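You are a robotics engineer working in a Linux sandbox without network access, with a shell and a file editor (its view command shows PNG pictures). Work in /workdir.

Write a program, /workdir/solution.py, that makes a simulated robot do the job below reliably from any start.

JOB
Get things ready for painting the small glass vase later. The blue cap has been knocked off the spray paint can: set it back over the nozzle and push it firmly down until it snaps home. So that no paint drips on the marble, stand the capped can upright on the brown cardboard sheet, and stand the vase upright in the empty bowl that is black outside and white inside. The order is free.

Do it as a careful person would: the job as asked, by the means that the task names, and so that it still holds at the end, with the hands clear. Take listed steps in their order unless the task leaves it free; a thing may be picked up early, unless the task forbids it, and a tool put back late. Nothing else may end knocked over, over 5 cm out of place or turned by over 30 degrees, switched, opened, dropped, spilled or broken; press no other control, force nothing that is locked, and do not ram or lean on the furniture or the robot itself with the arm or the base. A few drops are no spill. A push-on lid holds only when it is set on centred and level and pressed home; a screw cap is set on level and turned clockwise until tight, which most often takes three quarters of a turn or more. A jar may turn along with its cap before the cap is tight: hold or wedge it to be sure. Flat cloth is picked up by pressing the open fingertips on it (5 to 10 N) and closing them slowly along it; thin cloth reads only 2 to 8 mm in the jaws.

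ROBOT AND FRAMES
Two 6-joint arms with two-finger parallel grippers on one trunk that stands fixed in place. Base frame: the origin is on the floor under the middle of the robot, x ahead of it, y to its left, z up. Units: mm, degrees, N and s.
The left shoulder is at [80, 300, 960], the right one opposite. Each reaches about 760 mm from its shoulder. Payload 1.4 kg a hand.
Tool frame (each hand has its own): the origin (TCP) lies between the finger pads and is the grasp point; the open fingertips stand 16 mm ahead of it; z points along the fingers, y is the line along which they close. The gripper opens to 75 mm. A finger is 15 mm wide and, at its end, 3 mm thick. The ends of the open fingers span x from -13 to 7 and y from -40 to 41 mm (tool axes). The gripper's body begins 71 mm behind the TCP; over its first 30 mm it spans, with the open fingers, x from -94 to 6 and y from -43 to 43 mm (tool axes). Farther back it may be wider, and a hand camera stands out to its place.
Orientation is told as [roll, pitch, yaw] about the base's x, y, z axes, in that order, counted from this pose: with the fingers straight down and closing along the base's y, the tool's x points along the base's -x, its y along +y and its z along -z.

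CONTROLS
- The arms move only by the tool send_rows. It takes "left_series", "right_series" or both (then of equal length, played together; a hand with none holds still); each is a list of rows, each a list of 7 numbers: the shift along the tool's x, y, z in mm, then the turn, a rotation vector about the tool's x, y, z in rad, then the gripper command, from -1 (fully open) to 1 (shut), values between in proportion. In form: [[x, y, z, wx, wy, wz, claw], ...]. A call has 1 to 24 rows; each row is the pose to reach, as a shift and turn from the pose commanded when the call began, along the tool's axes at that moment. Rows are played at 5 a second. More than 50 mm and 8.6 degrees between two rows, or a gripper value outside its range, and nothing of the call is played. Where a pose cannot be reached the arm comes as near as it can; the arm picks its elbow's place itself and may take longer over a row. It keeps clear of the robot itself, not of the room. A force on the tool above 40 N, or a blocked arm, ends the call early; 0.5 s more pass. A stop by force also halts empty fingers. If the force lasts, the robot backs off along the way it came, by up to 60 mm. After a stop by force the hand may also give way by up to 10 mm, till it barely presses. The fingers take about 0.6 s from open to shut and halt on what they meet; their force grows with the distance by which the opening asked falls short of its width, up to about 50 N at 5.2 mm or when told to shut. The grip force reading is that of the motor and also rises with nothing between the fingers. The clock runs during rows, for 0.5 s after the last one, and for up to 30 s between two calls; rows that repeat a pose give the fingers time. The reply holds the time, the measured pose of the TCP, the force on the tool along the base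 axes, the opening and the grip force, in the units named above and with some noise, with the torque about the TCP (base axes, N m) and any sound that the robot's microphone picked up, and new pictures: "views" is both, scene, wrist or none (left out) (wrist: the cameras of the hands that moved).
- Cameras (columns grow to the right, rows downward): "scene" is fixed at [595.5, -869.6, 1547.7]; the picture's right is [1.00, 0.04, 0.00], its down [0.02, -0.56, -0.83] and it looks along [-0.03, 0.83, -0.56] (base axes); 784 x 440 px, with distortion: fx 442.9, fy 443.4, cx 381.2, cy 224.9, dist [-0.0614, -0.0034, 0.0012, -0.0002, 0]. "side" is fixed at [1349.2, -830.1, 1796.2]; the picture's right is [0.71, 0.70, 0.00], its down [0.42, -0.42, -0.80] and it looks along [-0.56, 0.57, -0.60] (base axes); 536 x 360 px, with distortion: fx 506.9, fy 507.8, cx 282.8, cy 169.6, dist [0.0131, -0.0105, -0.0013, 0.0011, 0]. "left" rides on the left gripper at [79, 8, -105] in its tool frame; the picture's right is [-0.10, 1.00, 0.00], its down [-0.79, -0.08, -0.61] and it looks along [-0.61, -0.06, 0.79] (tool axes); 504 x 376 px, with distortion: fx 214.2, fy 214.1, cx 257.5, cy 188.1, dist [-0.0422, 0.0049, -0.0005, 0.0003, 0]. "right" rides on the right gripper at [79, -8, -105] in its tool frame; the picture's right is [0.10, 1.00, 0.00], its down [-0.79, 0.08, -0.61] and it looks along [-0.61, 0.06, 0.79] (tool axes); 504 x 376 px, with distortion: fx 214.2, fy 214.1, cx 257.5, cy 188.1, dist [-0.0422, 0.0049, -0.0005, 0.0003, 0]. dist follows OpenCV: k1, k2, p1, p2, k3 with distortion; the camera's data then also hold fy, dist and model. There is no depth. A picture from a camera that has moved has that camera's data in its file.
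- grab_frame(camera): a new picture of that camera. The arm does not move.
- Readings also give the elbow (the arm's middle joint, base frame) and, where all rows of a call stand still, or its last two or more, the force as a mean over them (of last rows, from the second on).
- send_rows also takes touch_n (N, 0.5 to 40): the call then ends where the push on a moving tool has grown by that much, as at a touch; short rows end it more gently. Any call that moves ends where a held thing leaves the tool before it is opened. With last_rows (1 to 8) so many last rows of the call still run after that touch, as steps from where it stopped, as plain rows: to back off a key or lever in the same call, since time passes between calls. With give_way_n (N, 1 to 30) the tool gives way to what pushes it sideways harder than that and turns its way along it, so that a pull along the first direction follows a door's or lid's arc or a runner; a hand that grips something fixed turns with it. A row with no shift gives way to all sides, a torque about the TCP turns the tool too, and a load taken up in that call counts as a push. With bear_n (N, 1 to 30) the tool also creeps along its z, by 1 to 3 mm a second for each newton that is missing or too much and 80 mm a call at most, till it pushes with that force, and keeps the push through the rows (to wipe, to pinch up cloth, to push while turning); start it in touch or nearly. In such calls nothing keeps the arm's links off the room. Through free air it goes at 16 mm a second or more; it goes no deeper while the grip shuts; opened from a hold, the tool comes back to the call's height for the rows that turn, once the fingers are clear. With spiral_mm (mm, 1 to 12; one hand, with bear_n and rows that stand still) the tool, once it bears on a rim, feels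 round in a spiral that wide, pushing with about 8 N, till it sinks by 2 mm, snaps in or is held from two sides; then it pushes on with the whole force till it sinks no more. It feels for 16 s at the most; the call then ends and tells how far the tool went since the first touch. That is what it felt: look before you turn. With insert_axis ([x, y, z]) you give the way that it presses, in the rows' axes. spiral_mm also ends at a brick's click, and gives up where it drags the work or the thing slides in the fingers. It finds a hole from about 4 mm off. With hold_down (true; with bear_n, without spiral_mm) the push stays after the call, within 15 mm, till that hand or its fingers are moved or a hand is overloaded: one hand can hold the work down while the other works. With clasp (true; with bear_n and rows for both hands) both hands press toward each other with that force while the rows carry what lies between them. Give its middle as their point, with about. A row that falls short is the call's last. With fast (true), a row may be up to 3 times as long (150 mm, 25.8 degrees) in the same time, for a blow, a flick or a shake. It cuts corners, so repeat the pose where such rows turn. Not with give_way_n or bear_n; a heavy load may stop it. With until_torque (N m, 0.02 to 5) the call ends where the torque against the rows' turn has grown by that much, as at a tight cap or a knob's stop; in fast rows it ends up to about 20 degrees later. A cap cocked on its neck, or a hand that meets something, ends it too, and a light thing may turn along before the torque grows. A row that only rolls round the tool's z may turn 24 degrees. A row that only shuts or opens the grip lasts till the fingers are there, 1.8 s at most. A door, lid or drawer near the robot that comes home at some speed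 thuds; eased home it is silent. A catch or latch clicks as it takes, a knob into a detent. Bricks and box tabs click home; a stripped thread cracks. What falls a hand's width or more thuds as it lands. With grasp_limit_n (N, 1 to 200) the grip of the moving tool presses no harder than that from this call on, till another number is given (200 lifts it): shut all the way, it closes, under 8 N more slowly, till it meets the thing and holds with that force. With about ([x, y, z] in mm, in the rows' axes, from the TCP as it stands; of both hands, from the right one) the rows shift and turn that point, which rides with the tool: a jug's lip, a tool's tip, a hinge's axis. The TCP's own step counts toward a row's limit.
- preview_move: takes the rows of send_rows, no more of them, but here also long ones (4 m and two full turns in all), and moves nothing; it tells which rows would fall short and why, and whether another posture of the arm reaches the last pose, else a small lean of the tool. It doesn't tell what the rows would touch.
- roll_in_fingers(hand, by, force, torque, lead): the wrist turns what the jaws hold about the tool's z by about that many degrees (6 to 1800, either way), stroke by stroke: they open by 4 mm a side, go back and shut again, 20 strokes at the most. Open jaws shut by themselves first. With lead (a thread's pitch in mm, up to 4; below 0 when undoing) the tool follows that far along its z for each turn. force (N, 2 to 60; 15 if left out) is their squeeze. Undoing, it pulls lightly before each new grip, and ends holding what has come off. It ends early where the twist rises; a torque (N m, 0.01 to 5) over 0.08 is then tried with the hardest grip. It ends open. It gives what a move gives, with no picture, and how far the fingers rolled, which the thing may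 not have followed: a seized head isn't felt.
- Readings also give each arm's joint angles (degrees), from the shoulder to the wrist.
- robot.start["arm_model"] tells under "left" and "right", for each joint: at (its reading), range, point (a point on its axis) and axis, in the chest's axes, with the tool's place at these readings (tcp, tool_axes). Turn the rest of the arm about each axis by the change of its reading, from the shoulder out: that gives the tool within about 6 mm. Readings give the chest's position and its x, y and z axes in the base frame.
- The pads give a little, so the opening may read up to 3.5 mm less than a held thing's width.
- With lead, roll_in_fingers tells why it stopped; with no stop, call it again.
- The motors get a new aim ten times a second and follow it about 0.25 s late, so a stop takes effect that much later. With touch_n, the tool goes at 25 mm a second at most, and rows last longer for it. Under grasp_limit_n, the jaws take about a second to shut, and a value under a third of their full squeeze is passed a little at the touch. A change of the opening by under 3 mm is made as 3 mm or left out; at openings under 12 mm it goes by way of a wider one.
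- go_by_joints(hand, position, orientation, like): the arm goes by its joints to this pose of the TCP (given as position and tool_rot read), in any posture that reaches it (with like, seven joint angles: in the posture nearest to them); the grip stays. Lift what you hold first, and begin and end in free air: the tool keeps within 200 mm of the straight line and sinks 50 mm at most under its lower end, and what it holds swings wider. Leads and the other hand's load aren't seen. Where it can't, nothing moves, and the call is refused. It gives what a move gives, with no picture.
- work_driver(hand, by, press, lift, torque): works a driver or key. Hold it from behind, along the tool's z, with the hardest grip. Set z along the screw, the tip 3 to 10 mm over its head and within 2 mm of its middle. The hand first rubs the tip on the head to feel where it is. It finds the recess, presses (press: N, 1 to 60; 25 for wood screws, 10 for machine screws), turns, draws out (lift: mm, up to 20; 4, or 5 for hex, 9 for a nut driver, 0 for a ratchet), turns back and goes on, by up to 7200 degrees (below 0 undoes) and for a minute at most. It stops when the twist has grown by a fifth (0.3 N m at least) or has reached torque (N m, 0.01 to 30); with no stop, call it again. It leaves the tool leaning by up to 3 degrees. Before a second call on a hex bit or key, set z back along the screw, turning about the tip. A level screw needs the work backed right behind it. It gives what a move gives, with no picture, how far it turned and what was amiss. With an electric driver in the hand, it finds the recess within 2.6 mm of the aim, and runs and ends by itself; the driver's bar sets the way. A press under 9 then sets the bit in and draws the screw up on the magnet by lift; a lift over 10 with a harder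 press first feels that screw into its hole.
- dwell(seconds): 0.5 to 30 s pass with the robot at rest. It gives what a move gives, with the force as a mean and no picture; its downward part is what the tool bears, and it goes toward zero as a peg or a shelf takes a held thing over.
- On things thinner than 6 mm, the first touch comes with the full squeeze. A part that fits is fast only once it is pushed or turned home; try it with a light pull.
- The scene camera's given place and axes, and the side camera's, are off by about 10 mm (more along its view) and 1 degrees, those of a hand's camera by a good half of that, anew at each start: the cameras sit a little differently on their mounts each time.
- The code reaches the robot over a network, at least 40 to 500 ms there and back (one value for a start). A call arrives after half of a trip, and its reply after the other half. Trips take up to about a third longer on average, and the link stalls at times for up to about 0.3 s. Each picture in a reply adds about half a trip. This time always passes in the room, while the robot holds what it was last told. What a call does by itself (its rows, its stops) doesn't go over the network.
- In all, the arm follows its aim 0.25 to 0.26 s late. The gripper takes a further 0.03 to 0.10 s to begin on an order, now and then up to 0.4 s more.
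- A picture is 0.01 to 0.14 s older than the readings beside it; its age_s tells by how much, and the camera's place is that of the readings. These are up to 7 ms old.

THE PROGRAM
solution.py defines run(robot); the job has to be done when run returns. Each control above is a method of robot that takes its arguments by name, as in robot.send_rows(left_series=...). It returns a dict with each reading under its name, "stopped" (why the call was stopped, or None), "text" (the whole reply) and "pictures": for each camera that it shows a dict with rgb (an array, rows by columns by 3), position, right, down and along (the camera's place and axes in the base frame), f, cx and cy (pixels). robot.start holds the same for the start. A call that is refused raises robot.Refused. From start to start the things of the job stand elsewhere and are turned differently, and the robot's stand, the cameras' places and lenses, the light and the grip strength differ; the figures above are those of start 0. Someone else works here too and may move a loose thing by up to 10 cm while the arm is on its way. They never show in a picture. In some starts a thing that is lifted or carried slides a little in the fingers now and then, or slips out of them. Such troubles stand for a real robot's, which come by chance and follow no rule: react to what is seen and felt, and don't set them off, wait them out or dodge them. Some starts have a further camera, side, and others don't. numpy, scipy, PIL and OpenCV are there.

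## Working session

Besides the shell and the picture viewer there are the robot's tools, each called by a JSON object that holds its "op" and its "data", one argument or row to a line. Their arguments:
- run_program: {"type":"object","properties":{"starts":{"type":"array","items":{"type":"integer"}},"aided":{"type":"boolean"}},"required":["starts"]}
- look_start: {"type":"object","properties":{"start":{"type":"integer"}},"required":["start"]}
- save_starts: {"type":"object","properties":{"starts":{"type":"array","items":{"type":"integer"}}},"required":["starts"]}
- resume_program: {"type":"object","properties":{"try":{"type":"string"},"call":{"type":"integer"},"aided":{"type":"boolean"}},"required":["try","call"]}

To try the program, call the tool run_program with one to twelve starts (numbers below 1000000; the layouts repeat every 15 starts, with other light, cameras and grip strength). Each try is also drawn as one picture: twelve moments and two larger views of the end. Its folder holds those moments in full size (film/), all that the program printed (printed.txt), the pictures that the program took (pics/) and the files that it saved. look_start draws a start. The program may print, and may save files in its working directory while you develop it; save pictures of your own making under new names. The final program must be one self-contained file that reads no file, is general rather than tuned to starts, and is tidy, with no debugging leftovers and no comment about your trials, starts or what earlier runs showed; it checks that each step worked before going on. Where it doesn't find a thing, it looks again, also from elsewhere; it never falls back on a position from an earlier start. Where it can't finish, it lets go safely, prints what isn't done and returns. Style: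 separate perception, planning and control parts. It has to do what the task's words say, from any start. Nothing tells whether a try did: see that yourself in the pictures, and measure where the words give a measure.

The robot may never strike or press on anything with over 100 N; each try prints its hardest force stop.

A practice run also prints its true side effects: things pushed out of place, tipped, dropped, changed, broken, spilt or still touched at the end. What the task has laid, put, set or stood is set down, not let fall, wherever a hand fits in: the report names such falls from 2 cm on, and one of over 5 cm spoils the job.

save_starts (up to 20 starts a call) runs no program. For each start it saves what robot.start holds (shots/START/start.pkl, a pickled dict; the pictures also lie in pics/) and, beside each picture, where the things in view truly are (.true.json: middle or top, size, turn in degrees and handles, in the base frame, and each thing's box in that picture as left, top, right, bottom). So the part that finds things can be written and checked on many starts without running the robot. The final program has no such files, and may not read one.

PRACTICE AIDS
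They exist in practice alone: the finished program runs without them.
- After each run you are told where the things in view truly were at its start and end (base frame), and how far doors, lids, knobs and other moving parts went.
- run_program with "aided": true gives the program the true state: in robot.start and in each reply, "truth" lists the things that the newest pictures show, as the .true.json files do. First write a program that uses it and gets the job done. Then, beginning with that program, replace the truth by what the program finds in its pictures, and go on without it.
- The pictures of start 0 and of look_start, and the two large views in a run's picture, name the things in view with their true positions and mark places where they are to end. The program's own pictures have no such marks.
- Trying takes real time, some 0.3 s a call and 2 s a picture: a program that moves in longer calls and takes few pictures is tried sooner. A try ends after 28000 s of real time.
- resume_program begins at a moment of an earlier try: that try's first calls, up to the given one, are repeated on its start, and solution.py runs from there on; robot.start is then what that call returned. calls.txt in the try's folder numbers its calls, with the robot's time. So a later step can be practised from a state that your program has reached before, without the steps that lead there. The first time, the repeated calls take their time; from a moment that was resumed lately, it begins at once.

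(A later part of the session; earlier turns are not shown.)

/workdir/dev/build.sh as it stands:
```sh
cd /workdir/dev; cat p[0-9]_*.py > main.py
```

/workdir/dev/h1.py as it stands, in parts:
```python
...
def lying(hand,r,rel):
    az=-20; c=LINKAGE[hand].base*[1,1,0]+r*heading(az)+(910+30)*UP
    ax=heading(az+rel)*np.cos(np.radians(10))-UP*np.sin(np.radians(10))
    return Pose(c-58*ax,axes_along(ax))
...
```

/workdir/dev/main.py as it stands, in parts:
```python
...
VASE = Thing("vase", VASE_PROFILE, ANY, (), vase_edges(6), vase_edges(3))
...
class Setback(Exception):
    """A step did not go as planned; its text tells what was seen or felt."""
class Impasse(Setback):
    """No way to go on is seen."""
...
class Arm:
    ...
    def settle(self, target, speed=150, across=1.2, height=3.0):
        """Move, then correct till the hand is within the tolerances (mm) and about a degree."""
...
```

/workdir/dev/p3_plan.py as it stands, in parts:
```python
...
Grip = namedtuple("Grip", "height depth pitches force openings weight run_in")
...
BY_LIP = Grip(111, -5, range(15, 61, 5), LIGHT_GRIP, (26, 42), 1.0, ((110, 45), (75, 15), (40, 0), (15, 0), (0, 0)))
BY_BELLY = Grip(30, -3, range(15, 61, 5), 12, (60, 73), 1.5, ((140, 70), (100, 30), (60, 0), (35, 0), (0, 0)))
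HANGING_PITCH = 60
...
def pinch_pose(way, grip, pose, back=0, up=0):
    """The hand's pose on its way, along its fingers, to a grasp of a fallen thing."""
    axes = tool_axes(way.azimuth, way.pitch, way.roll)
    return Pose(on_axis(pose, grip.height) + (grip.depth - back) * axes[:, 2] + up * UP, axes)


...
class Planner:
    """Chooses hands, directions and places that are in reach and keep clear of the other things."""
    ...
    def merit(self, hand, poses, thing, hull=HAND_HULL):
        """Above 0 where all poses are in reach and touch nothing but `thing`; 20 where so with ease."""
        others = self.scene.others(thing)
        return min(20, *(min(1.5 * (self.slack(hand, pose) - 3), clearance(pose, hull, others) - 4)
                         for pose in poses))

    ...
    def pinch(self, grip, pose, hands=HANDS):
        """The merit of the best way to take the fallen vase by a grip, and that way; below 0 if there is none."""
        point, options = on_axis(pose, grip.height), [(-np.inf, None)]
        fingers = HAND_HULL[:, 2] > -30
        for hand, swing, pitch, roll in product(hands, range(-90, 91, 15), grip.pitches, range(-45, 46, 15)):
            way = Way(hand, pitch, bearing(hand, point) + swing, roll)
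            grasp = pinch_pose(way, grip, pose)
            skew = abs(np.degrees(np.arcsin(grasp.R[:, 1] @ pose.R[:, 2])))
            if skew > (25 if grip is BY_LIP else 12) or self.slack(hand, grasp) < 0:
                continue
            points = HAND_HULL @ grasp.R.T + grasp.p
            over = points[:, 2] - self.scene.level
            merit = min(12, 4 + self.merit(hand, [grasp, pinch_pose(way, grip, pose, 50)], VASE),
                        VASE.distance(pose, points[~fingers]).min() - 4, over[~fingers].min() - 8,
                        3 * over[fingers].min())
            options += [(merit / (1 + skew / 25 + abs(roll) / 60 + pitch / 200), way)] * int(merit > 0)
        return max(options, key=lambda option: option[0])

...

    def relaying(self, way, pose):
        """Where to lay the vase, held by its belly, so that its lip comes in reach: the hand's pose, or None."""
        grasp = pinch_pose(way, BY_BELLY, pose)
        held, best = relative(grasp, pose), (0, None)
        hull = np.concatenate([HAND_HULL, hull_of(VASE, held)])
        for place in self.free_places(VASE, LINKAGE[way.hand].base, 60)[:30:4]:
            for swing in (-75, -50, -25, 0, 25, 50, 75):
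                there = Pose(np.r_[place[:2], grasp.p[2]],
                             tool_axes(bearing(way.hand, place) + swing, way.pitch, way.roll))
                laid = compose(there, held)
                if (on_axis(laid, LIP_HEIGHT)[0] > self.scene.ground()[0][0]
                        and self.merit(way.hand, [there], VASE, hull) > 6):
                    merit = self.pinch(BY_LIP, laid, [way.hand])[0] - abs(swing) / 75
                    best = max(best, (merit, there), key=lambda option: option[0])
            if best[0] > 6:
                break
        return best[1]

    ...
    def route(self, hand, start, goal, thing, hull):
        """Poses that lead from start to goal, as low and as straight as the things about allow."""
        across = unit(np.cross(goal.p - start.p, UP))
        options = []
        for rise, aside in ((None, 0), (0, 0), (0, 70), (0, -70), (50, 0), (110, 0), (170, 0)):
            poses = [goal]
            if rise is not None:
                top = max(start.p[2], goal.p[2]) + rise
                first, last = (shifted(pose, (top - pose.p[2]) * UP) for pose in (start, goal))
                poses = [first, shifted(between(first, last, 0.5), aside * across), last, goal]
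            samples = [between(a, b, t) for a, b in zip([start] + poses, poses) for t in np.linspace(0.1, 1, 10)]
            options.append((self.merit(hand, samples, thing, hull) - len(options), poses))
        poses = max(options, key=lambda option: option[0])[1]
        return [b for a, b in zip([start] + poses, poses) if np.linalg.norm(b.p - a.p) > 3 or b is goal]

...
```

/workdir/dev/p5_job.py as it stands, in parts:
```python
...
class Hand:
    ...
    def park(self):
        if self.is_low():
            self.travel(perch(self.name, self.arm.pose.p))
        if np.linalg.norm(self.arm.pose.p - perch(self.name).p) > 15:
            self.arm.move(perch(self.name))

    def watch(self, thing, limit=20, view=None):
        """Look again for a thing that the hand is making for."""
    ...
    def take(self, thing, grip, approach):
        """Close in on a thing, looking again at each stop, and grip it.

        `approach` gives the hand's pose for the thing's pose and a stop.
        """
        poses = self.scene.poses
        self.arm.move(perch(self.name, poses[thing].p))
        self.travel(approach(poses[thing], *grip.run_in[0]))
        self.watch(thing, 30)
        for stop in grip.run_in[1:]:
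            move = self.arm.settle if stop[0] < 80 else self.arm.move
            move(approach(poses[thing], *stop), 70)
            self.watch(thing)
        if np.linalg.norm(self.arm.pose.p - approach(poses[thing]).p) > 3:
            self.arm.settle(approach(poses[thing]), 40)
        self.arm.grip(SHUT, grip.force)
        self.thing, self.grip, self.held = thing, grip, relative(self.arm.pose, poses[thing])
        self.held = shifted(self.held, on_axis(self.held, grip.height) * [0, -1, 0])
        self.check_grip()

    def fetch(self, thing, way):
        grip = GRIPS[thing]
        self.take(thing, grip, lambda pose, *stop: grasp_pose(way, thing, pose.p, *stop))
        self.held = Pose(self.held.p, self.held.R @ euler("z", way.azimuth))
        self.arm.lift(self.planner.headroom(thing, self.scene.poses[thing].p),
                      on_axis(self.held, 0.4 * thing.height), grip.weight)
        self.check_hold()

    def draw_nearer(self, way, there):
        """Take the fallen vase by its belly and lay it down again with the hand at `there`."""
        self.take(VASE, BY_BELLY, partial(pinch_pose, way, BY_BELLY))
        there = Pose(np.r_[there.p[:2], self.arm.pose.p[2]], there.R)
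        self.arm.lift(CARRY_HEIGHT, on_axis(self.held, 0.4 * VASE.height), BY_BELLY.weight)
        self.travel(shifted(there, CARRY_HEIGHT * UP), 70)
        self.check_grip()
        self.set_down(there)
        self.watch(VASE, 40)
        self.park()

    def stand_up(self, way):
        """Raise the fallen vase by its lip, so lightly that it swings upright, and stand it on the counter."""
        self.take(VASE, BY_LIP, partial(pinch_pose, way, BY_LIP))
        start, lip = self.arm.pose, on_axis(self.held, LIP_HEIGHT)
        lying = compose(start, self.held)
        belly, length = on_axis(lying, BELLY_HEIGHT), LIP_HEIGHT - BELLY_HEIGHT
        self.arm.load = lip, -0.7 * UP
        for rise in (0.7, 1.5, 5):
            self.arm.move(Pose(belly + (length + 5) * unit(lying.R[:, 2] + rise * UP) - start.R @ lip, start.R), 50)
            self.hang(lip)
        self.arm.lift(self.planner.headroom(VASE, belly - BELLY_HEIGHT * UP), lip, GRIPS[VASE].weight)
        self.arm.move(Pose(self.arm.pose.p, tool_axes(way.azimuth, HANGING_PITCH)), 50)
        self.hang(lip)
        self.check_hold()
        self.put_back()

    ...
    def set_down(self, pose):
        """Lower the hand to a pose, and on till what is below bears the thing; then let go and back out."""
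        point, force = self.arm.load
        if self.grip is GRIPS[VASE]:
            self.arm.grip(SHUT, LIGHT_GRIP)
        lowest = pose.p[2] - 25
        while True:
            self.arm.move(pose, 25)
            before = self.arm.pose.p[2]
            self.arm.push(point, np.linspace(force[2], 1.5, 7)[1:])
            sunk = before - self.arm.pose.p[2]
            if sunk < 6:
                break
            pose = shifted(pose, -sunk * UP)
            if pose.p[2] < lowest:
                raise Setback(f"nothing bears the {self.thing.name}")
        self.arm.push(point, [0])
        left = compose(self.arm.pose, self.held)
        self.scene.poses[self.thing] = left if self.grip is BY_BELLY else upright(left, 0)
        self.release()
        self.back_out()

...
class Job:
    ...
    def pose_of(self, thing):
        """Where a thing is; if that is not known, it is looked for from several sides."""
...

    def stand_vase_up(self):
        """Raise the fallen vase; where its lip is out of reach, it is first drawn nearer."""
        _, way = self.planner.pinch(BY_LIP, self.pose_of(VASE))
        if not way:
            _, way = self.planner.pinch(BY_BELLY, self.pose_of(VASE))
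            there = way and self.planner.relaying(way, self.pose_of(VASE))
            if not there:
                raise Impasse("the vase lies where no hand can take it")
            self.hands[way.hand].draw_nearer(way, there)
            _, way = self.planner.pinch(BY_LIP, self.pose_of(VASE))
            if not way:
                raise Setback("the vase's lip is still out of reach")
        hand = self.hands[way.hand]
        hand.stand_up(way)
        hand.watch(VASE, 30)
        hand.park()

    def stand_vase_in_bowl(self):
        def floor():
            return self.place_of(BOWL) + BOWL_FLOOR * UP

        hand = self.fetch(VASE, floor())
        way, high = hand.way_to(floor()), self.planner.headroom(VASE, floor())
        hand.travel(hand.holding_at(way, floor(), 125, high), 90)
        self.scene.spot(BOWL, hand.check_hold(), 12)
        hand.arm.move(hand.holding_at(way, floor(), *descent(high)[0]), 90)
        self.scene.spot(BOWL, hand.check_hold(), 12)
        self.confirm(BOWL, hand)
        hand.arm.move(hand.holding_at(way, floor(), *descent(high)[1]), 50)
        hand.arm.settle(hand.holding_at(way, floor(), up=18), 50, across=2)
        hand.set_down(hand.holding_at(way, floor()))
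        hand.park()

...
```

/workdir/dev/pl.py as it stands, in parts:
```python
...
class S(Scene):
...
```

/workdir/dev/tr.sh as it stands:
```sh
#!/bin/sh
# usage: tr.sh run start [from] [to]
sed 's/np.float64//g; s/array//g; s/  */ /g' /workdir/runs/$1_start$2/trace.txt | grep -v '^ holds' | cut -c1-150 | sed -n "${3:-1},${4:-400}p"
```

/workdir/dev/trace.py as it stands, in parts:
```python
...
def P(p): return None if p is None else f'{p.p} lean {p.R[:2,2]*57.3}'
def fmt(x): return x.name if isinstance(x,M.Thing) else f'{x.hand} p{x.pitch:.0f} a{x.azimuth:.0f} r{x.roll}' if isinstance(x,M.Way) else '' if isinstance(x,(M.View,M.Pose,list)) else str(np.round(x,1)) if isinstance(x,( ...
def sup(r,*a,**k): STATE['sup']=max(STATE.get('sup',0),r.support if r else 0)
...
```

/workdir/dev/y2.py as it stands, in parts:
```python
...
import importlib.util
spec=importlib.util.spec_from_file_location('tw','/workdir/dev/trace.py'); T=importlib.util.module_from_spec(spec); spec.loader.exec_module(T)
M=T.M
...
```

```bash
cd /workdir/dev; sh tr.sh 028 9 | sed -n '/TOPPLED/,$p' | grep -v 'glance\|vase_is_in\|released' | head -48; echo; sh tr.sh 028 4 | sed -n '/ move vase/,$p' | grep -v 'glance\|vase_is_in\|released' | head -42
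```

```text
TOPPLED 114
 v27 le sight bowl 0.98 [713.9 102. 907.2] T 710,104,910 /0 
 vase_in_bowl False rival 0.28 mid [710.6 119.9 961. ] lean 62 az 134 T 683,215,882 /100
 stand_vase_in_bowl [call 120 t 211.9 cpu 96]
 fetch vase [713.9 102. 915.2] [call 120 t 211.9 cpu 96]
 search vase mid [684.6 216.5 936.4] lean 100 az -3 T 683,215,882 /100 rival 0.44 mid [684.6 216.5 936.4] lean 100 az -3
 stand_vase_up [call 142 t 238.9 cpu 117]
 pinch 111 -inf None
 pinch 30 8.8 left p40 a-8 r0
 relaying (([517. , 234.3, 943.5]), (-8.18578831667099))
 draw_nearer left left p40 a-8 r0 [call 142 t 238.9 cpu 118]
 v38 le sight vase 0.64 mid [688.6 218.5 937.4] lean 100 az -8 T 683,215,882 /100 
 v39 le sight vase 0.66 mid [688.6 218.5 938.4] lean 100 az -9 T 683,215,882 /100 
 v40 le sight vase 0.88 mid [690.6 218.5 938.4] lean 100 az -9 T 683,215,882 /100 
 v41 le sight vase 0.83 mid [689.6 217.5 940.4] lean 100 az -14 T 683,215,882 /100 
 v42 le sight vase 0.81 mid [688.6 218.5 941.4] lean 100 az -13 T 683,215,882 /100 
 lifted w 3.1 fr [1.7 8.3 5.3 1.9 1.4 2.1]
 set_down left [call 171 t 295.4 cpu 119]
 push 1.5 [-6.2 2.9 -5.4]
 push 0.0 [-1.6 0.8 -1.1]
 v43 le sight vase 0.69 mid [539.9 224.7 940. ] lean 101 az -12 T 537,224,881 /100 
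 pinch 111 8.9 left p30 a-9 r0
 stand_up left left p30 a-9 r0 [call 180 t 310.4 cpu 120]
 v44 le sight vase 0.45 mid [539.9 225.7 941. ] lean 101 az -10 T 537,224,881 /100 
 v45 le sight vase 0.39 mid [539.9 227.7 940. ] lean 101 az -9 T 537,224,881 /100 
 v46 le sight vase 0.55 mid [542.9 228.7 939. ] lean 101 az -11 T 537,224,881 /100 
 v47 le sight vase 0.73 mid [541.9 230.7 940. ] lean 101 az -9 T 537,224,881 /100 
 v48 le sight vase 0.60 mid [541.9 229.7 941. ] lean 101 az -9 T 537,224,881 /100 
 lifted w 0.8 fr [1.6 8.7 2.1 1.9 1.9 2.3]
 v49 in_hand vase sup 0.56 [553.3 228.4 949.3] lean [-7.7 1.6] [16.4 -4.1 -1.3] o 39.8 T 538,225,944 /6
 put_back left [call 212 t 347.1 cpu 124]
 carry_to left [557. 234.3 908.7] [call 213 t 350.9 cpu 124]
 v50 in_hand vase sup 0.60 [555.3 233.2 932.6] lean [0.6 0.2] [0. 0. 0.] o 39.8 T 548,227,930 /4
 set_down left [call 220 t 359.4 cpu 127]
 push 1.5 [-2.6 -0.3 -2.8]
 push 0.0 [-0.1 -0.2 0.4]
 v51 le sight vase 0.57 [555.6 229.3 907.7] T 544,228,910 /0 rival 0.46 [550.7 229.7 910.9]
 fetch left vase left p75 a-8 r0 [call 229 t 373.5 cpu 129]
 v52 le sight vase 0.54 [555.4 228.3 906.1] T 544,228,910 /0 rival 0.53 [551.6 228.3 907.7]
 v53 le sight vase 0.63 [550.3 230.2 909.3] T 544,228,910 /0 rival 0.47 [644.4 218.3 906.1]
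 v54 le sight vase 0.56 [550.6 232.1 909.3] T 544,228,910 /0 rival 0.56 [551.3 231.2 909.3]
 v55 le sight vase 0.66 [550.5 231.1 910.9] T 544,228,910 /0 rival 0.62 [549.6 232.1 909.3]
 v56 le sight vase 0.56 [547.8 231.6 910.9] T 544,228,910 /0 rival 0.56 [548.5 231.1 910.9]
 lifted w 0.7 fr [1.6 6.8 4. 2.4 1.4 2.3]
 v57 in_hand vase sup 0.63 [548.2 231.6 940.7] lean [-0.3 0.1] [0. 0. 0.] o 37.9 T 543,227,939 /0
 v58 in_hand vase sup 0.61 [594.4 137. 989.6] lean [0.2 0.1] [0. 0. 0.] o 37.9 T 590,133,987 /0
 v58 le sight bowl 0.00 None T 710,104,910 /0 
 v59 in_hand vase sup 0.61 [695.2 108.2 990.1] lean [0.1 0.1] [0. 0. 0.] o 37.6 T 689,102,987 /0

 move vase [609.9 91.7 910.4] [call 32 t 40.5 cpu 45]
 fetch vase [609.9 91.7 910.4] [call 32 t 40.5 cpu 45]
 fetch left vase left p66 a-25 r0 [call 32 t 40.5 cpu 45]
 v8 le sight vase 0.52 [556.3 74.7 912. ] T 561,76,910 /0 rival 0.53 [562. 72. 910.4]
 v9 le sight vase 0.56 [559.2 74.4 912. ] T 561,76,910 /0 rival 0.55 [559.3 74.7 912. ]
 v10 le sight vase 0.53 [560.6 71.4 912. ] T 561,76,910 /0 rival 0.53 [561.2 71.4 912. ]
 v11 le sight vase 0.58 [558.3 72.6 913.6] T 561,76,910 /0 rival 0.51 [562.6 71.4 912. ]
 v12 le sight vase 0.57 [558.3 72.6 915.2] T 561,76,910 /0 rival 0.53 [557.3 73.6 913.6]
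 lifted w 1.5 fr [1.5 6.2 5.7 4.2 1.6 1.8]
 v13 in_hand vase sup 0.57 [562.1 71.3 946.7] lean [-0.9 0.2] [0. 0. 0.] o 37.4 T 563,74,939 /1
 carry_to left [609.9 91.7 910.4] [call 55 t 106.2 cpu 55]
 v14 in_hand vase sup 0.60 [612.4 88.5 943.5] lean [-1.1 0.5] [0. 0. 0.] o 37.4 T 612,88,937 /1
 set_down left [call 60 t 116.8 cpu 57]
 push 1.5 [-0.5 -0.6 -1. ]
 push 0.0 [-0.1 -0.1 0.8]
 v15 le sight vase 0.53 [614.3 87.6 914.6] T 613,91,910 /0 rival 0.53 [618.7 86.1 916.2]
TOPPLED 78
 v16 le sight bowl 0.91 [541.9 248.8 910. ] T 548,254,910 /0 
 vase_in_bowl False rival 0.29 mid [542.4 286.5 966.7] lean 51 az 154 T 620,72,910 /0
 stand_vase_in_bowl [call 84 t 161.7 cpu 64]
 fetch vase [541.9 248.8 918. ] [call 84 t 161.7 cpu 64]
 search vase [613. 68. 910.4] T 620,72,910 /0 rival 0.41 [613. 68. 910.4]
 fetch left vase left p66 a-23 r0 [call 106 t 191.3 cpu 76]
 v27 le sight vase 0.54 [619.1 68.5 910.4] T 620,72,910 /0 rival 0.54 [619. 69. 910.4]
 v28 le sight vase 0.55 [619.5 69.4 912. ] T 620,72,910 /0 rival 0.50 [623.1 67.5 910.4]
 v29 le sight vase 0.54 [619.5 69.4 913.6] T 620,72,910 /0 rival 0.54 [622.5 67.4 912. ]
 v30 le sight vase 0.60 [617.1 70.6 915.2] T 620,72,910 /0 rival 0.57 [618.5 70.4 913.6]
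 v31 le sight vase 0.59 [617.1 70.6 915.2] T 620,72,910 /0 rival 0.59 [617.1 70.6 915.2]
 lifted w 1.5 fr [1.8 6.3 5.2 4.1 1.8 1.7]
 v32 in_hand vase sup 0.59 [619.7 69.7 943.5] lean [-0.4 0. ] [0. 0. 0.] o 37.4 T 622,71,936 /0
 route vase [ 625. 67. 1042.] [ 625. 67. 1143.] [ 524. 164. 1143.] [ 424. 261. 1143.] [ 424. 261. 1093.]
 >> 128 243.4 ['stopped in row 7 (left hand): the held thing left the tool; the commanded pose is now the measured one']
PRINT Setback: stopped in row 7 (left hand): the held thing left the tool; the commanded pose is now the measured one
 v33 le sight bowl 0.93 [541.5 248.5 910.4] T 548,254,910 /0 
 vase_in_bowl False rival 0.26 mid [543.1 286.2 967.1] lean 51 az 154 T 717,-9,882 /100
 stand_vase_in_bowl [call 139 t 258.2 cpu 90]
 fetch vase [541.5 248.5 918.4] [call 139 t 258.2 cpu 90]
 search vase mid [714.9 -12.5 938.1] lean 100 az -36 T 717,-9,882 /100 rival 0.42 mid [714.9 -12.5 938.1] lean 100 az -36
 stand_vase_up [call 161 t 287.0 cpu 100]
 pinch 111 -inf None
 pinch 30 -inf None
PRINT Setback: the vase lies where no hand can take it
```

```bash
cd /workdir/dev; python3 - <<'E'
def sub(s,a,b,n=1):
    assert s.count(a)>=1,a
    return s.replace(a,b) if n==0 else s.replace(a,b,n)
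s=open('p3_plan.py').read()
a=s.index('BY_BELLY = '); b=s.index('HANGING_PITCH')
s=s[:a]+'''BY_BELLY = [Grip(30, -3, range(15, 61, 5), 12, (60, 73), 1.5, ((140, 70), (100, 30), (60, 0), (35, 0), (0, 0))),
            Grip(17, -6, range(48, 67, 3), 12, (58, 73), 1.2, ((140, 70), (100, 30), (60, 6), (30, 4), (0, 4)))]
'''+s[b:]
s=sub(s,'''            grasp = pinch_pose(way, grip, pose)
            skew''','''            grasp = pinch_pose(way, grip, pose, *grip.run_in[-1])
            skew''')
s=sub(s,'''if skew > (25 if grip is BY_LIP else 12) or''','''if skew > (25 if grip is BY_LIP else 15) or''')
s=sub(s,'''    def relaying(self, way, pose):
        """Where to lay the vase, held by its belly, so that its lip comes in reach: the hand's pose, or None."""
        grasp = pinch_pose(way, BY_BELLY, pose)
''','''    def relaying(self, way, grip, pose):
        """Where to lay the vase, held by its belly, so that its lip comes in reach: the hand's pose, or None."""
        grasp = pinch_pose(way, grip, pose, *grip.run_in[-1])
''')
s=sub(s,'''            options.append((self.merit(hand, samples, thing, hull) - len(options), poses))
''','''            risk = (rise or 0) / 8 if thing else 0
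            options.append((self.merit(hand, samples, thing, hull) - len(options) - risk, poses))
''')
open('p3_plan.py','w').write(s)
s=open('p5_job.py').read()
s=sub(s,'''        if np.linalg.norm(self.arm.pose.p - approach(poses[thing]).p) > 3:
            self.arm.settle(approach(poses[thing]), 40)
''','''        grasp = approach(poses[thing], *grip.run_in[-1])
        if np.linalg.norm(self.arm.pose.p - grasp.p) > 3:
            self.arm.settle(grasp, 40)
''')
s=sub(s,'def draw_nearer(self, way, there):','def draw_nearer(self, way, grip, there):')
s=sub(s,'self.take(VASE, BY_BELLY, partial(pinch_pose, way, BY_BELLY))','self.take(VASE, grip, partial(pinch_pose, way, grip))')
s=sub(s,'BY_BELLY.weight','grip.weight')
s=sub(s,'self.grip is BY_BELLY','self.grip in BY_BELLY',0)
a=s.index('    def stand_vase_up('); b=s.index('    def stand_vase_in_bowl(')
s=s[:a]+'''    def draw_vase_nearer(self):
        for grip in BY_BELLY:
            _, way = self.planner.pinch(grip, self.pose_of(VASE))
            there = way and self.planner.relaying(way, grip, self.pose_of(VASE))
            if there:
                return self.hands[way.hand].draw_nearer(way, grip, there)
        raise Impasse("the vase lies where no hand can take it")

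    def stand_vase_up(self):
        """Raise the fallen vase; where its lip is out of reach, it is first drawn nearer."""
        if not self.planner.pinch(BY_LIP, self.pose_of(VASE))[1]:
            self.draw_vase_nearer()
        _, way = self.planner.pinch(BY_LIP, self.pose_of(VASE))
        if not way:
            raise Setback("the vase's lip is still out of reach")
        hand = self.hands[way.hand]
        hand.stand_up(way)
        hand.watch(VASE, 30)
        hand.park()

'''+s[b:]
open('p5_job.py','w').write(s)
s=open('trace.py').read()
s=sub(s,"isinstance(x,(M.View,M.Pose,list))","isinstance(x,(M.View,M.Pose,list,M.Grip))")
open('trace.py','w').write(s)
E
sh build.sh; cat > h3.py <<'E'
from pl import *
from h1x import lying
s=S(4); s.poses={}; P=Planner(s)
for r in (610,640,670,700,720,740,760):
    o=f'{r} '
    for rel in (0,20,40,60,90,120,150,180):
        pose=lying('left',r,rel)
        o+=' '+''.join(c if P.pinch(g,pose,['left'])[1] else '.' for c,g in zip('LBF',[BY_LIP]+BY_BELLY))
    print(o)
E
sed -n '1p;/^def lying/,/return Pose/p' h1.py > h1x.py; python3 h3.py; tail -3 ../runs/028_start4/calls.txt; sed -n '128,130p' ../runs/028_start4/calls.txt
```

```text
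610  .BF .BF .BF .BF .BF LBF LBF LBF
640  .BF .BF .BF .BF .BF LBF LBF LBF
670  .BF .BF .BF .BF .BF LBF LBF LB.
700  .BF .BF .BF .BF ... ..F L.. L..
720  .BF .BF .BF ..F ... ... L.. L..
740  ..F ..F ..F ... ... ... ... ...
760  ... ... ... ... ... ... ... ...
167 304.1 s dwell
168 304.3 s grab_frame
169 305.9 s send_rows
128 243.4 s send_rows
129 245.0 s dwell
130 245.9 s go_by_joints
```

{"op": "run_program", "data": {
  "starts": [2,3,6,7,10,12],
  "aided": true
}}

```text
start 2: the program ran to its end; ended at 1120 s after 631 calls; force stops 0; side effects: none; picture: runs/029_start2/film.png
truly, at the start (base frame, mm): spray paint can middle [604.0, -118.0, 998.0], turned 162.0 degrees; spray card top [602.0, -376.0, 913.0], turned -179.0 degrees; bud vase middle [523.0, 183.0, 968.0], turned -102.0 degrees; cereal bowl middle [685.0, 194.0, 944.0], turned 51.0 degrees; scrap cardboard sheet middle [602.0, -376.0, 912.0], turned -179.0 degrees; lid middle [570.0, -20.0, 933.0], turned -90.0 degrees; spray button middle [604.0, -118.0, 1096.0], slid to -0.0 (shut 0.0, open 3.0); left pot cupboard door middle [502.0, 381.0, 484.0], turned to 0.0 degrees (shut 0.0, open 108.0)
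truly, at the end (base frame, mm): spray paint can middle [604.0, -118.0, 998.0], turned 162.0 degrees; spray card top [602.0, -376.0, 913.0], turned -179.0 degrees; bud vase middle [692.0, 185.0, 976.0], turned 65.0 degrees; cereal bowl middle [691.0, 191.0, 944.0], turned 50.0 degrees; spray button middle [604.0, -118.0, 1096.0], slid to -0.0 (shut 0.0, open 3.0); scrap cardboard sheet middle [602.0, -376.0, 912.0], turned -179.0 degrees; lid middle [565.0, -25.0, 933.0], turned -85.0 degrees
truly, parts that move: spray button slides from 0 (shut) to 3 (open) mm: -0 at the start, -0 to -0 on the way, -0 at the end; left pot cupboard door turns from 0 (shut) to 108 (open) degrees: 0 at the start, 0 to 0 on the way, 0 at the end
topple at [559. 167. 911.] rel 100
>> 126 ['stopped in row 4 (left hand): the held thing left the tool; the commanded pose is now the measured one']
Setback: stopped in row 4 (left hand): the held thing left the tool; the commanded pose is now the measured one
>> 185 ['stopped in row 7 (left hand): the held thing left the tool; the commanded pose is now the measured one']
Setback: stopped in row 7 (left hand): the held thing left the tool; the commanded pose is now the measured one
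>> 250 ['stopped in row 7 (left hand): the held thing left the tool; the commanded pose is now the measured one']
Setback: stopped in row 7 (left hand): the held thing left the tool; the commanded pose is now the measured one
>> 321 ['stopped in row 4 (left hand): the held thing left the tool; the commanded pose is now the measured one']
Setback: stopped in row 4 (left hand): the held thing left the tool; the commanded pose is now the measured one
Setback: nothing bears the vase
Setback while clearing: nothing bears the vase
Setback while clearing: nothing bears the vase
Setback while clearing: nothing bears the vase
Setback: the vase is not where it was
Setback: the vase is not where it was
>> 551 ['stopped in row 6 (left hand): the held thing left the tool; the commanded pose is now the measured one']
Setback: stopped in row 6 (left hand): the held thing left the tool; the commanded pose is now the measured one
result True

start 3: the program ran to its end; ended at 353 s after 209 calls; force stops 0; side effects: none; picture: runs/029_start3/film.png
truly, at the start (base frame, mm): spray paint can middle [624.0, -171.0, 998.0], turned -75.0 degrees; spray card top [702.0, -400.0, 913.0], turned -3.0 degrees; bud vase middle [564.0, 101.0, 968.0], turned -87.0 degrees; cereal bowl middle [723.0, 60.0, 944.0], turned -90.0 degrees; scrap cardboard sheet middle [702.0, -400.0, 912.0], turned -3.0 degrees; lid middle [620.0, -70.0, 933.0], turned -90.0 degrees; spray button middle [624.0, -171.0, 1096.0], slid to -0.0 (shut 0.0, open 3.0); left pot cupboard door middle [552.0, 331.0, 484.0], turned to 0.0 degrees (shut 0.0, open 108.0)
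truly, at the end (base frame, mm): spray paint can middle [624.0, -171.0, 998.0], turned -75.0 degrees; spray card top [702.0, -400.0, 913.0], turned -3.0 degrees; bud vase middle [718.0, 53.0, 976.0], turned -92.0 degrees; cereal bowl middle [723.0, 60.0, 944.0], turned -90.0 degrees; spray button middle [624.0, -171.0, 1096.0], slid to -0.0 (shut 0.0, open 3.0); lid middle [620.0, -70.0, 933.0], turned -90.0 degrees; scrap cardboard sheet middle [702.0, -400.0, 912.0], turned -3.0 degrees
truly, parts that move: spray button slides from 0 (shut) to 3 (open) mm: -0 at the start, -0 to -0 on the way, -0 at the end; left pot cupboard door turns from 0 (shut) to 108 (open) degrees: 0 at the start, 0 to 0 on the way, 0 at the end
topple at [559. 141. 909.] rel 47
result True

start 6: the program ran to its end; ended at 420 s after 256 calls; force stops 0; side effects: none; picture: runs/029_start6/film.png
truly, at the start (base frame, mm): spray paint can middle [549.0, -117.0, 998.0], turned 16.0 degrees; spray card top [595.0, -345.0, 913.0], turned 0.0 degrees; bud vase middle [633.0, 61.0, 968.0], turned 123.0 degrees; cereal bowl middle [561.0, 250.0, 944.0], turned 158.0 degrees; scrap cardboard sheet middle [595.0, -345.0, 912.0], turned 0.0 degrees; lid middle [520.0, -20.0, 933.0], turned -90.0 degrees; spray button middle [549.0, -117.0, 1096.0], slid to -0.0 (shut 0.0, open 3.0); left pot cupboard door middle [452.0, 381.0, 484.0], turned to 0.0 degrees (shut 0.0, open 108.0); top tool unit drawer middle [649.0, -567.0, 771.0], slid to 0.0 (shut 0.0, open 475.0)
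truly, at the end (base frame, mm): spray paint can middle [549.0, -117.0, 998.0], turned 16.0 degrees; spray card top [595.0, -345.0, 913.0], turned 0.0 degrees; bud vase middle [562.0, 247.0, 976.0], turned 155.0 degrees; cereal bowl middle [561.0, 250.0, 944.0], turned 158.0 degrees; spray button middle [549.0, -117.0, 1096.0], slid to -0.0 (shut 0.0, open 3.0); scrap cardboard sheet middle [595.0, -345.0, 912.0], turned 0.0 degrees; lid middle [520.0, -20.0, 933.0], turned -90.0 degrees
truly, parts that move: spray button slides from 0 (shut) to 3 (open) mm: -0 at the start, -0 to -0 on the way, -0 at the end; left pot cupboard door turns from 0 (shut) to 108 (open) degrees: 0 at the start, 0 to 0 on the way, 0 at the end; top tool unit drawer slides from 0 (shut) to 475 (open) mm: 0 at the start, 0 to 0 on the way, 0 at the end
topple at [555.  61. 907.] rel -11
result True

start 7: the program ran to its end; ended at 819 s after 418 calls; force stops 0; side effects: bud vase broken; picture: runs/029_start7/film.png
truly, at the start (base frame, mm): spray paint can middle [558.0, -64.0, 998.0], turned 59.0 degrees; spray card top [713.0, -317.0, 913.0], turned -178.0 degrees; bud vase middle [534.0, 220.0, 968.0], turned -135.0 degrees; cereal bowl middle [711.0, 260.0, 944.0], turned 36.0 degrees; scrap cardboard sheet middle [713.0, -317.0, 912.0], turned -178.0 degrees; spray button middle [558.0, -64.0, 1096.0], slid to -0.0 (shut 0.0, open 3.0); lid middle [620.0, 30.0, 933.0], turned -90.0 degrees; potting scoop middle [650.0, -650.0, 931.0], turned 0.0 degrees; top tool unit drawer middle [749.0, -517.0, 771.0], slid to 0.0 (shut 0.0, open 475.0)
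truly, at the end (base frame, mm): spray paint can middle [558.0, -64.0, 998.0], turned 59.0 degrees; spray card top [713.0, -317.0, 913.0], turned -178.0 degrees; bud vase middle [8427.0, -6517.0, -59958.0], turned 138.0 degrees; cereal bowl middle [711.0, 260.0, 944.0], turned 36.0 degrees; spray button middle [558.0, -64.0, 1096.0], slid to -0.0 (shut 0.0, open 3.0); scrap cardboard sheet middle [713.0, -317.0, 912.0], turned -178.0 degrees; lid middle [620.0, 30.0, 933.0], turned -90.0 degrees
truly, parts that move: spray button slides from 0 (shut) to 3 (open) mm: -0 at the start, -0 to -0 on the way, -0 at the end; top tool unit drawer slides from 0 (shut) to 475 (open) mm: 0 at the start, 0 to 0 on the way, 0 at the end
topple at [563. 268. 907.] rel 58
Setback: the vase is not where it was
Setback: the vase is not where it was
Setback: the vase is not where it was
>> 181 ['heard: crash']
Setback: the vase is not where it was
Setback: the vase is not where it was
Setback: the vase is not where it was
Setback: the vase is not where it was
Setback: the vase is not where it was
Setback: the vase is nowhere to be seen
result False

start 10: the program ran to its end; ended at 506 s after 274 calls; force stops 0; side effects: none; picture: runs/029_start10/film.png
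truly, at the start (base frame, mm): spray paint can middle [669.0, -108.0, 998.0], turned -70.0 degrees; spray card top [645.0, -345.0, 913.0], turned 0.0 degrees; bud vase middle [558.0, 185.0, 968.0], turned 149.0 degrees; cereal bowl middle [709.0, 83.0, 944.0], turned -84.0 degrees; scrap cardboard sheet middle [645.0, -345.0, 912.0], turned 0.0 degrees; lid middle [570.0, -20.0, 933.0], turned -90.0 degrees; spray button middle [669.0, -108.0, 1096.0], slid to -0.0 (shut 0.0, open 3.0); top tool unit drawer middle [699.0, -567.0, 771.0], slid to 0.0 (shut 0.0, open 475.0); left pot cupboard door middle [502.0, 381.0, 484.0], turned to 0.0 degrees (shut 0.0, open 108.0); potting scoop middle [600.0, -700.0, 931.0], turned 0.0 degrees
truly, at the end (base frame, mm): spray paint can middle [669.0, -108.0, 998.0], turned -70.0 degrees; spray card top [645.0, -345.0, 913.0], turned 0.0 degrees; bud vase middle [705.0, 85.0, 976.0], turned -150.0 degrees; cereal bowl middle [709.0, 83.0, 944.0], turned -84.0 degrees; spray button middle [669.0, -108.0, 1096.0], slid to -0.0 (shut 0.0, open 3.0); scrap cardboard sheet middle [645.0, -345.0, 912.0], turned 0.0 degrees; lid middle [568.0, -25.0, 933.0], turned -88.0 degrees
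truly, parts that move: spray button slides from 0 (shut) to 3 (open) mm: -0 at the start, -0 to -0 on the way, -0 at the end; top tool unit drawer slides from 0 (shut) to 475 (open) mm: 0 at the start, 0 to 0 on the way, 0 at the end; left pot cupboard door turns from 0 (shut) to 108 (open) degrees: 0 at the start, 0 to 0 on the way, 0 at the end
topple at [633. 205. 909.] rel -116
Setback: the vase is not where it was
>> 187 ['stopped in row 7 (right hand): the held thing left the tool; the commanded pose is now the measured one']
Setback: stopped in row 7 (right hand): the held thing left the tool; the commanded pose is now the measured one
result True

start 12: the program ran to its end; ended at 1129 s after 515 calls; force stops 0; side effects: bud vase tipped; picture: runs/029_start12/film.png
truly, at the start (base frame, mm): spray paint can middle [596.0, -76.0, 998.0], turned -160.0 degrees; spray card top [545.0, -345.0, 913.0], turned 0.0 degrees; bud vase middle [437.0, 223.0, 968.0], turned -169.0 degrees; cereal bowl middle [617.0, 157.0, 944.0], turned 51.0 degrees; scrap cardboard sheet middle [545.0, -345.0, 912.0], turned 0.0 degrees; lid middle [470.0, -20.0, 933.0], turned -90.0 degrees; spray button middle [596.0, -76.0, 1096.0], slid to -0.0 (shut 0.0, open 3.0); left pot cupboard door middle [402.0, 381.0, 484.0], turned to 0.0 degrees (shut 0.0, open 108.0); clay plant pot middle [730.0, 400.0, 969.0], turned -90.0 degrees
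truly, at the end (base frame, mm): spray paint can middle [596.0, -76.0, 998.0], turned -160.0 degrees; spray card top [545.0, -345.0, 913.0], turned 0.0 degrees; bud vase middle [553.0, 283.0, 940.0], turned 81.0 degrees; cereal bowl middle [617.0, 157.0, 944.0], turned 51.0 degrees; scrap cardboard sheet middle [545.0, -345.0, 912.0], turned 0.0 degrees; spray button middle [596.0, -76.0, 1096.0], slid to -0.0 (shut 0.0, open 3.0); lid middle [470.0, -20.0, 933.0], turned -90.0 degrees; clay plant pot middle [730.0, 400.0, 969.0], turned -90.0 degrees
truly, parts that move: spray button slides from 0 (shut) to 3 (open) mm: -0 at the start, -0 to -0 on the way, -0 at the end; left pot cupboard door turns from 0 (shut) to 108 (open) degrees: 0 at the start, 0 to 0 on the way, 0 at the end
topple at [460. 222. 909.] rel 43
Setback: the vase is not where it was
Setback: the vase is not where it was
Setback: the vase is not where it was
Setback: the vase is not where it was
Setback: the vase is not where it was
Setback: the vase is not where it was
Setback: the vase is not where it was
Setback: the vase is not where it was
Setback: the vase is not where it was
Setback: the vase is not where it was
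Setback: the vase is not where it was
Setback: the vase is not where it was
result False
```

```bash
cd /workdir; ls; ls dev; ls runs | tail -12; wc -l dev/p[0-9]_*.py; cat dev/tr.sh dev/sum.py dev/build.sh
```

```text
crop.py
dev
pics
runs
shots
solution.py
start0
V.pkl
__pycache__
a1.png
a1.py
a2.py
a3.py
a4.py
a5.py
a6.py
a7.py
b1.png
b1.py
b2.py
build.sh
cache
calls.py
dbg.py
f1.py
f2.py
f3.py
g1.py
g2.py
g3.py
h1.py
h1x.py
h2.py
h3.py
kin.py
layouts.pkl
main.py
old1
old2
p0_head.py
p1_see.py
p2_cal.py
p2_scene.py
p3_plan.py
p4_ctl.py
p5_job.py
pl.py
plot.py
poses.pkl
r1.py
rec.py
rig.py
sheet.py
sum.py
t1.py
t10.py
t11.py
t12.py
t13.py
t14.py
t2.py
t3.py
t4.py
t5.py
t6.py
t7.py
t8.py
t9.py
tr.sh
trace.py
tv.py
vaseviews.pkl
vis.py
wk.py
x1.py
x2.py
x3.py
x4.py
x5.py
x6.py
x7.py
x8.py
x9.py
y1.py
y2.py
027_start14
027_start4
027_start9
028_start14
028_start4
028_start9
029_start10
029_start12
029_start2
029_start3
029_start6
029_start7
  189 dev/p0_head.py
  514 dev/p1_see.py
   62 dev/p2_cal.py
  148 dev/p2_scene.py
  272 dev/p3_plan.py
  155 dev/p4_ctl.py
  493 dev/p5_job.py
 1833 total
#!/bin/sh
# usage: tr.sh run start [from] [to]
sed 's/np.float64//g; s/array//g; s/  */ /g' /workdir/runs/$1_start$2/trace.txt | grep -v '^ holds' | cut -c1-150 | sed -n "${3:-1},${4:-400}p"
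import sys,glob,re,numpy as np
for d in sorted(glob.glob(f'/workdir/runs/{sys.argv[1]}_*'),key=lambda s:int(s.split('start')[1])):
    L=open(d+'/trace.txt').read().split('\n'); e=[l for l in L if l.startswith('END')][0]
    T={m[0]:np.array(m[1:4],float).tolist()+[m[4]] for m in re.findall(r'(\w+): T (-?\d+),(-?\d+),(\d+) /(\w+)',e)}
    df=lambda a,b:(np.array(T[a][:3])-T[b][:3]).astype(int).tolist()
    print(d.split('start')[1],'cap',df('cap','can'),'can',df('can','sheet'),'vase',df('vase','bowl'),'tilts',T['can'][3],T['cap'][3],T['vase'][3],'press',[l.split()[1] for l in L if re.match(r' +push [2-5]\d',l)],'o',sorted(set(re.findall(r'in_hand vase.* o (\S+)','\n'.join(L)))),[l[6:70] for l in L if l.startswith('PRINT')])
cd /workdir/dev; cat p[0-9]_*.py > main.py
```

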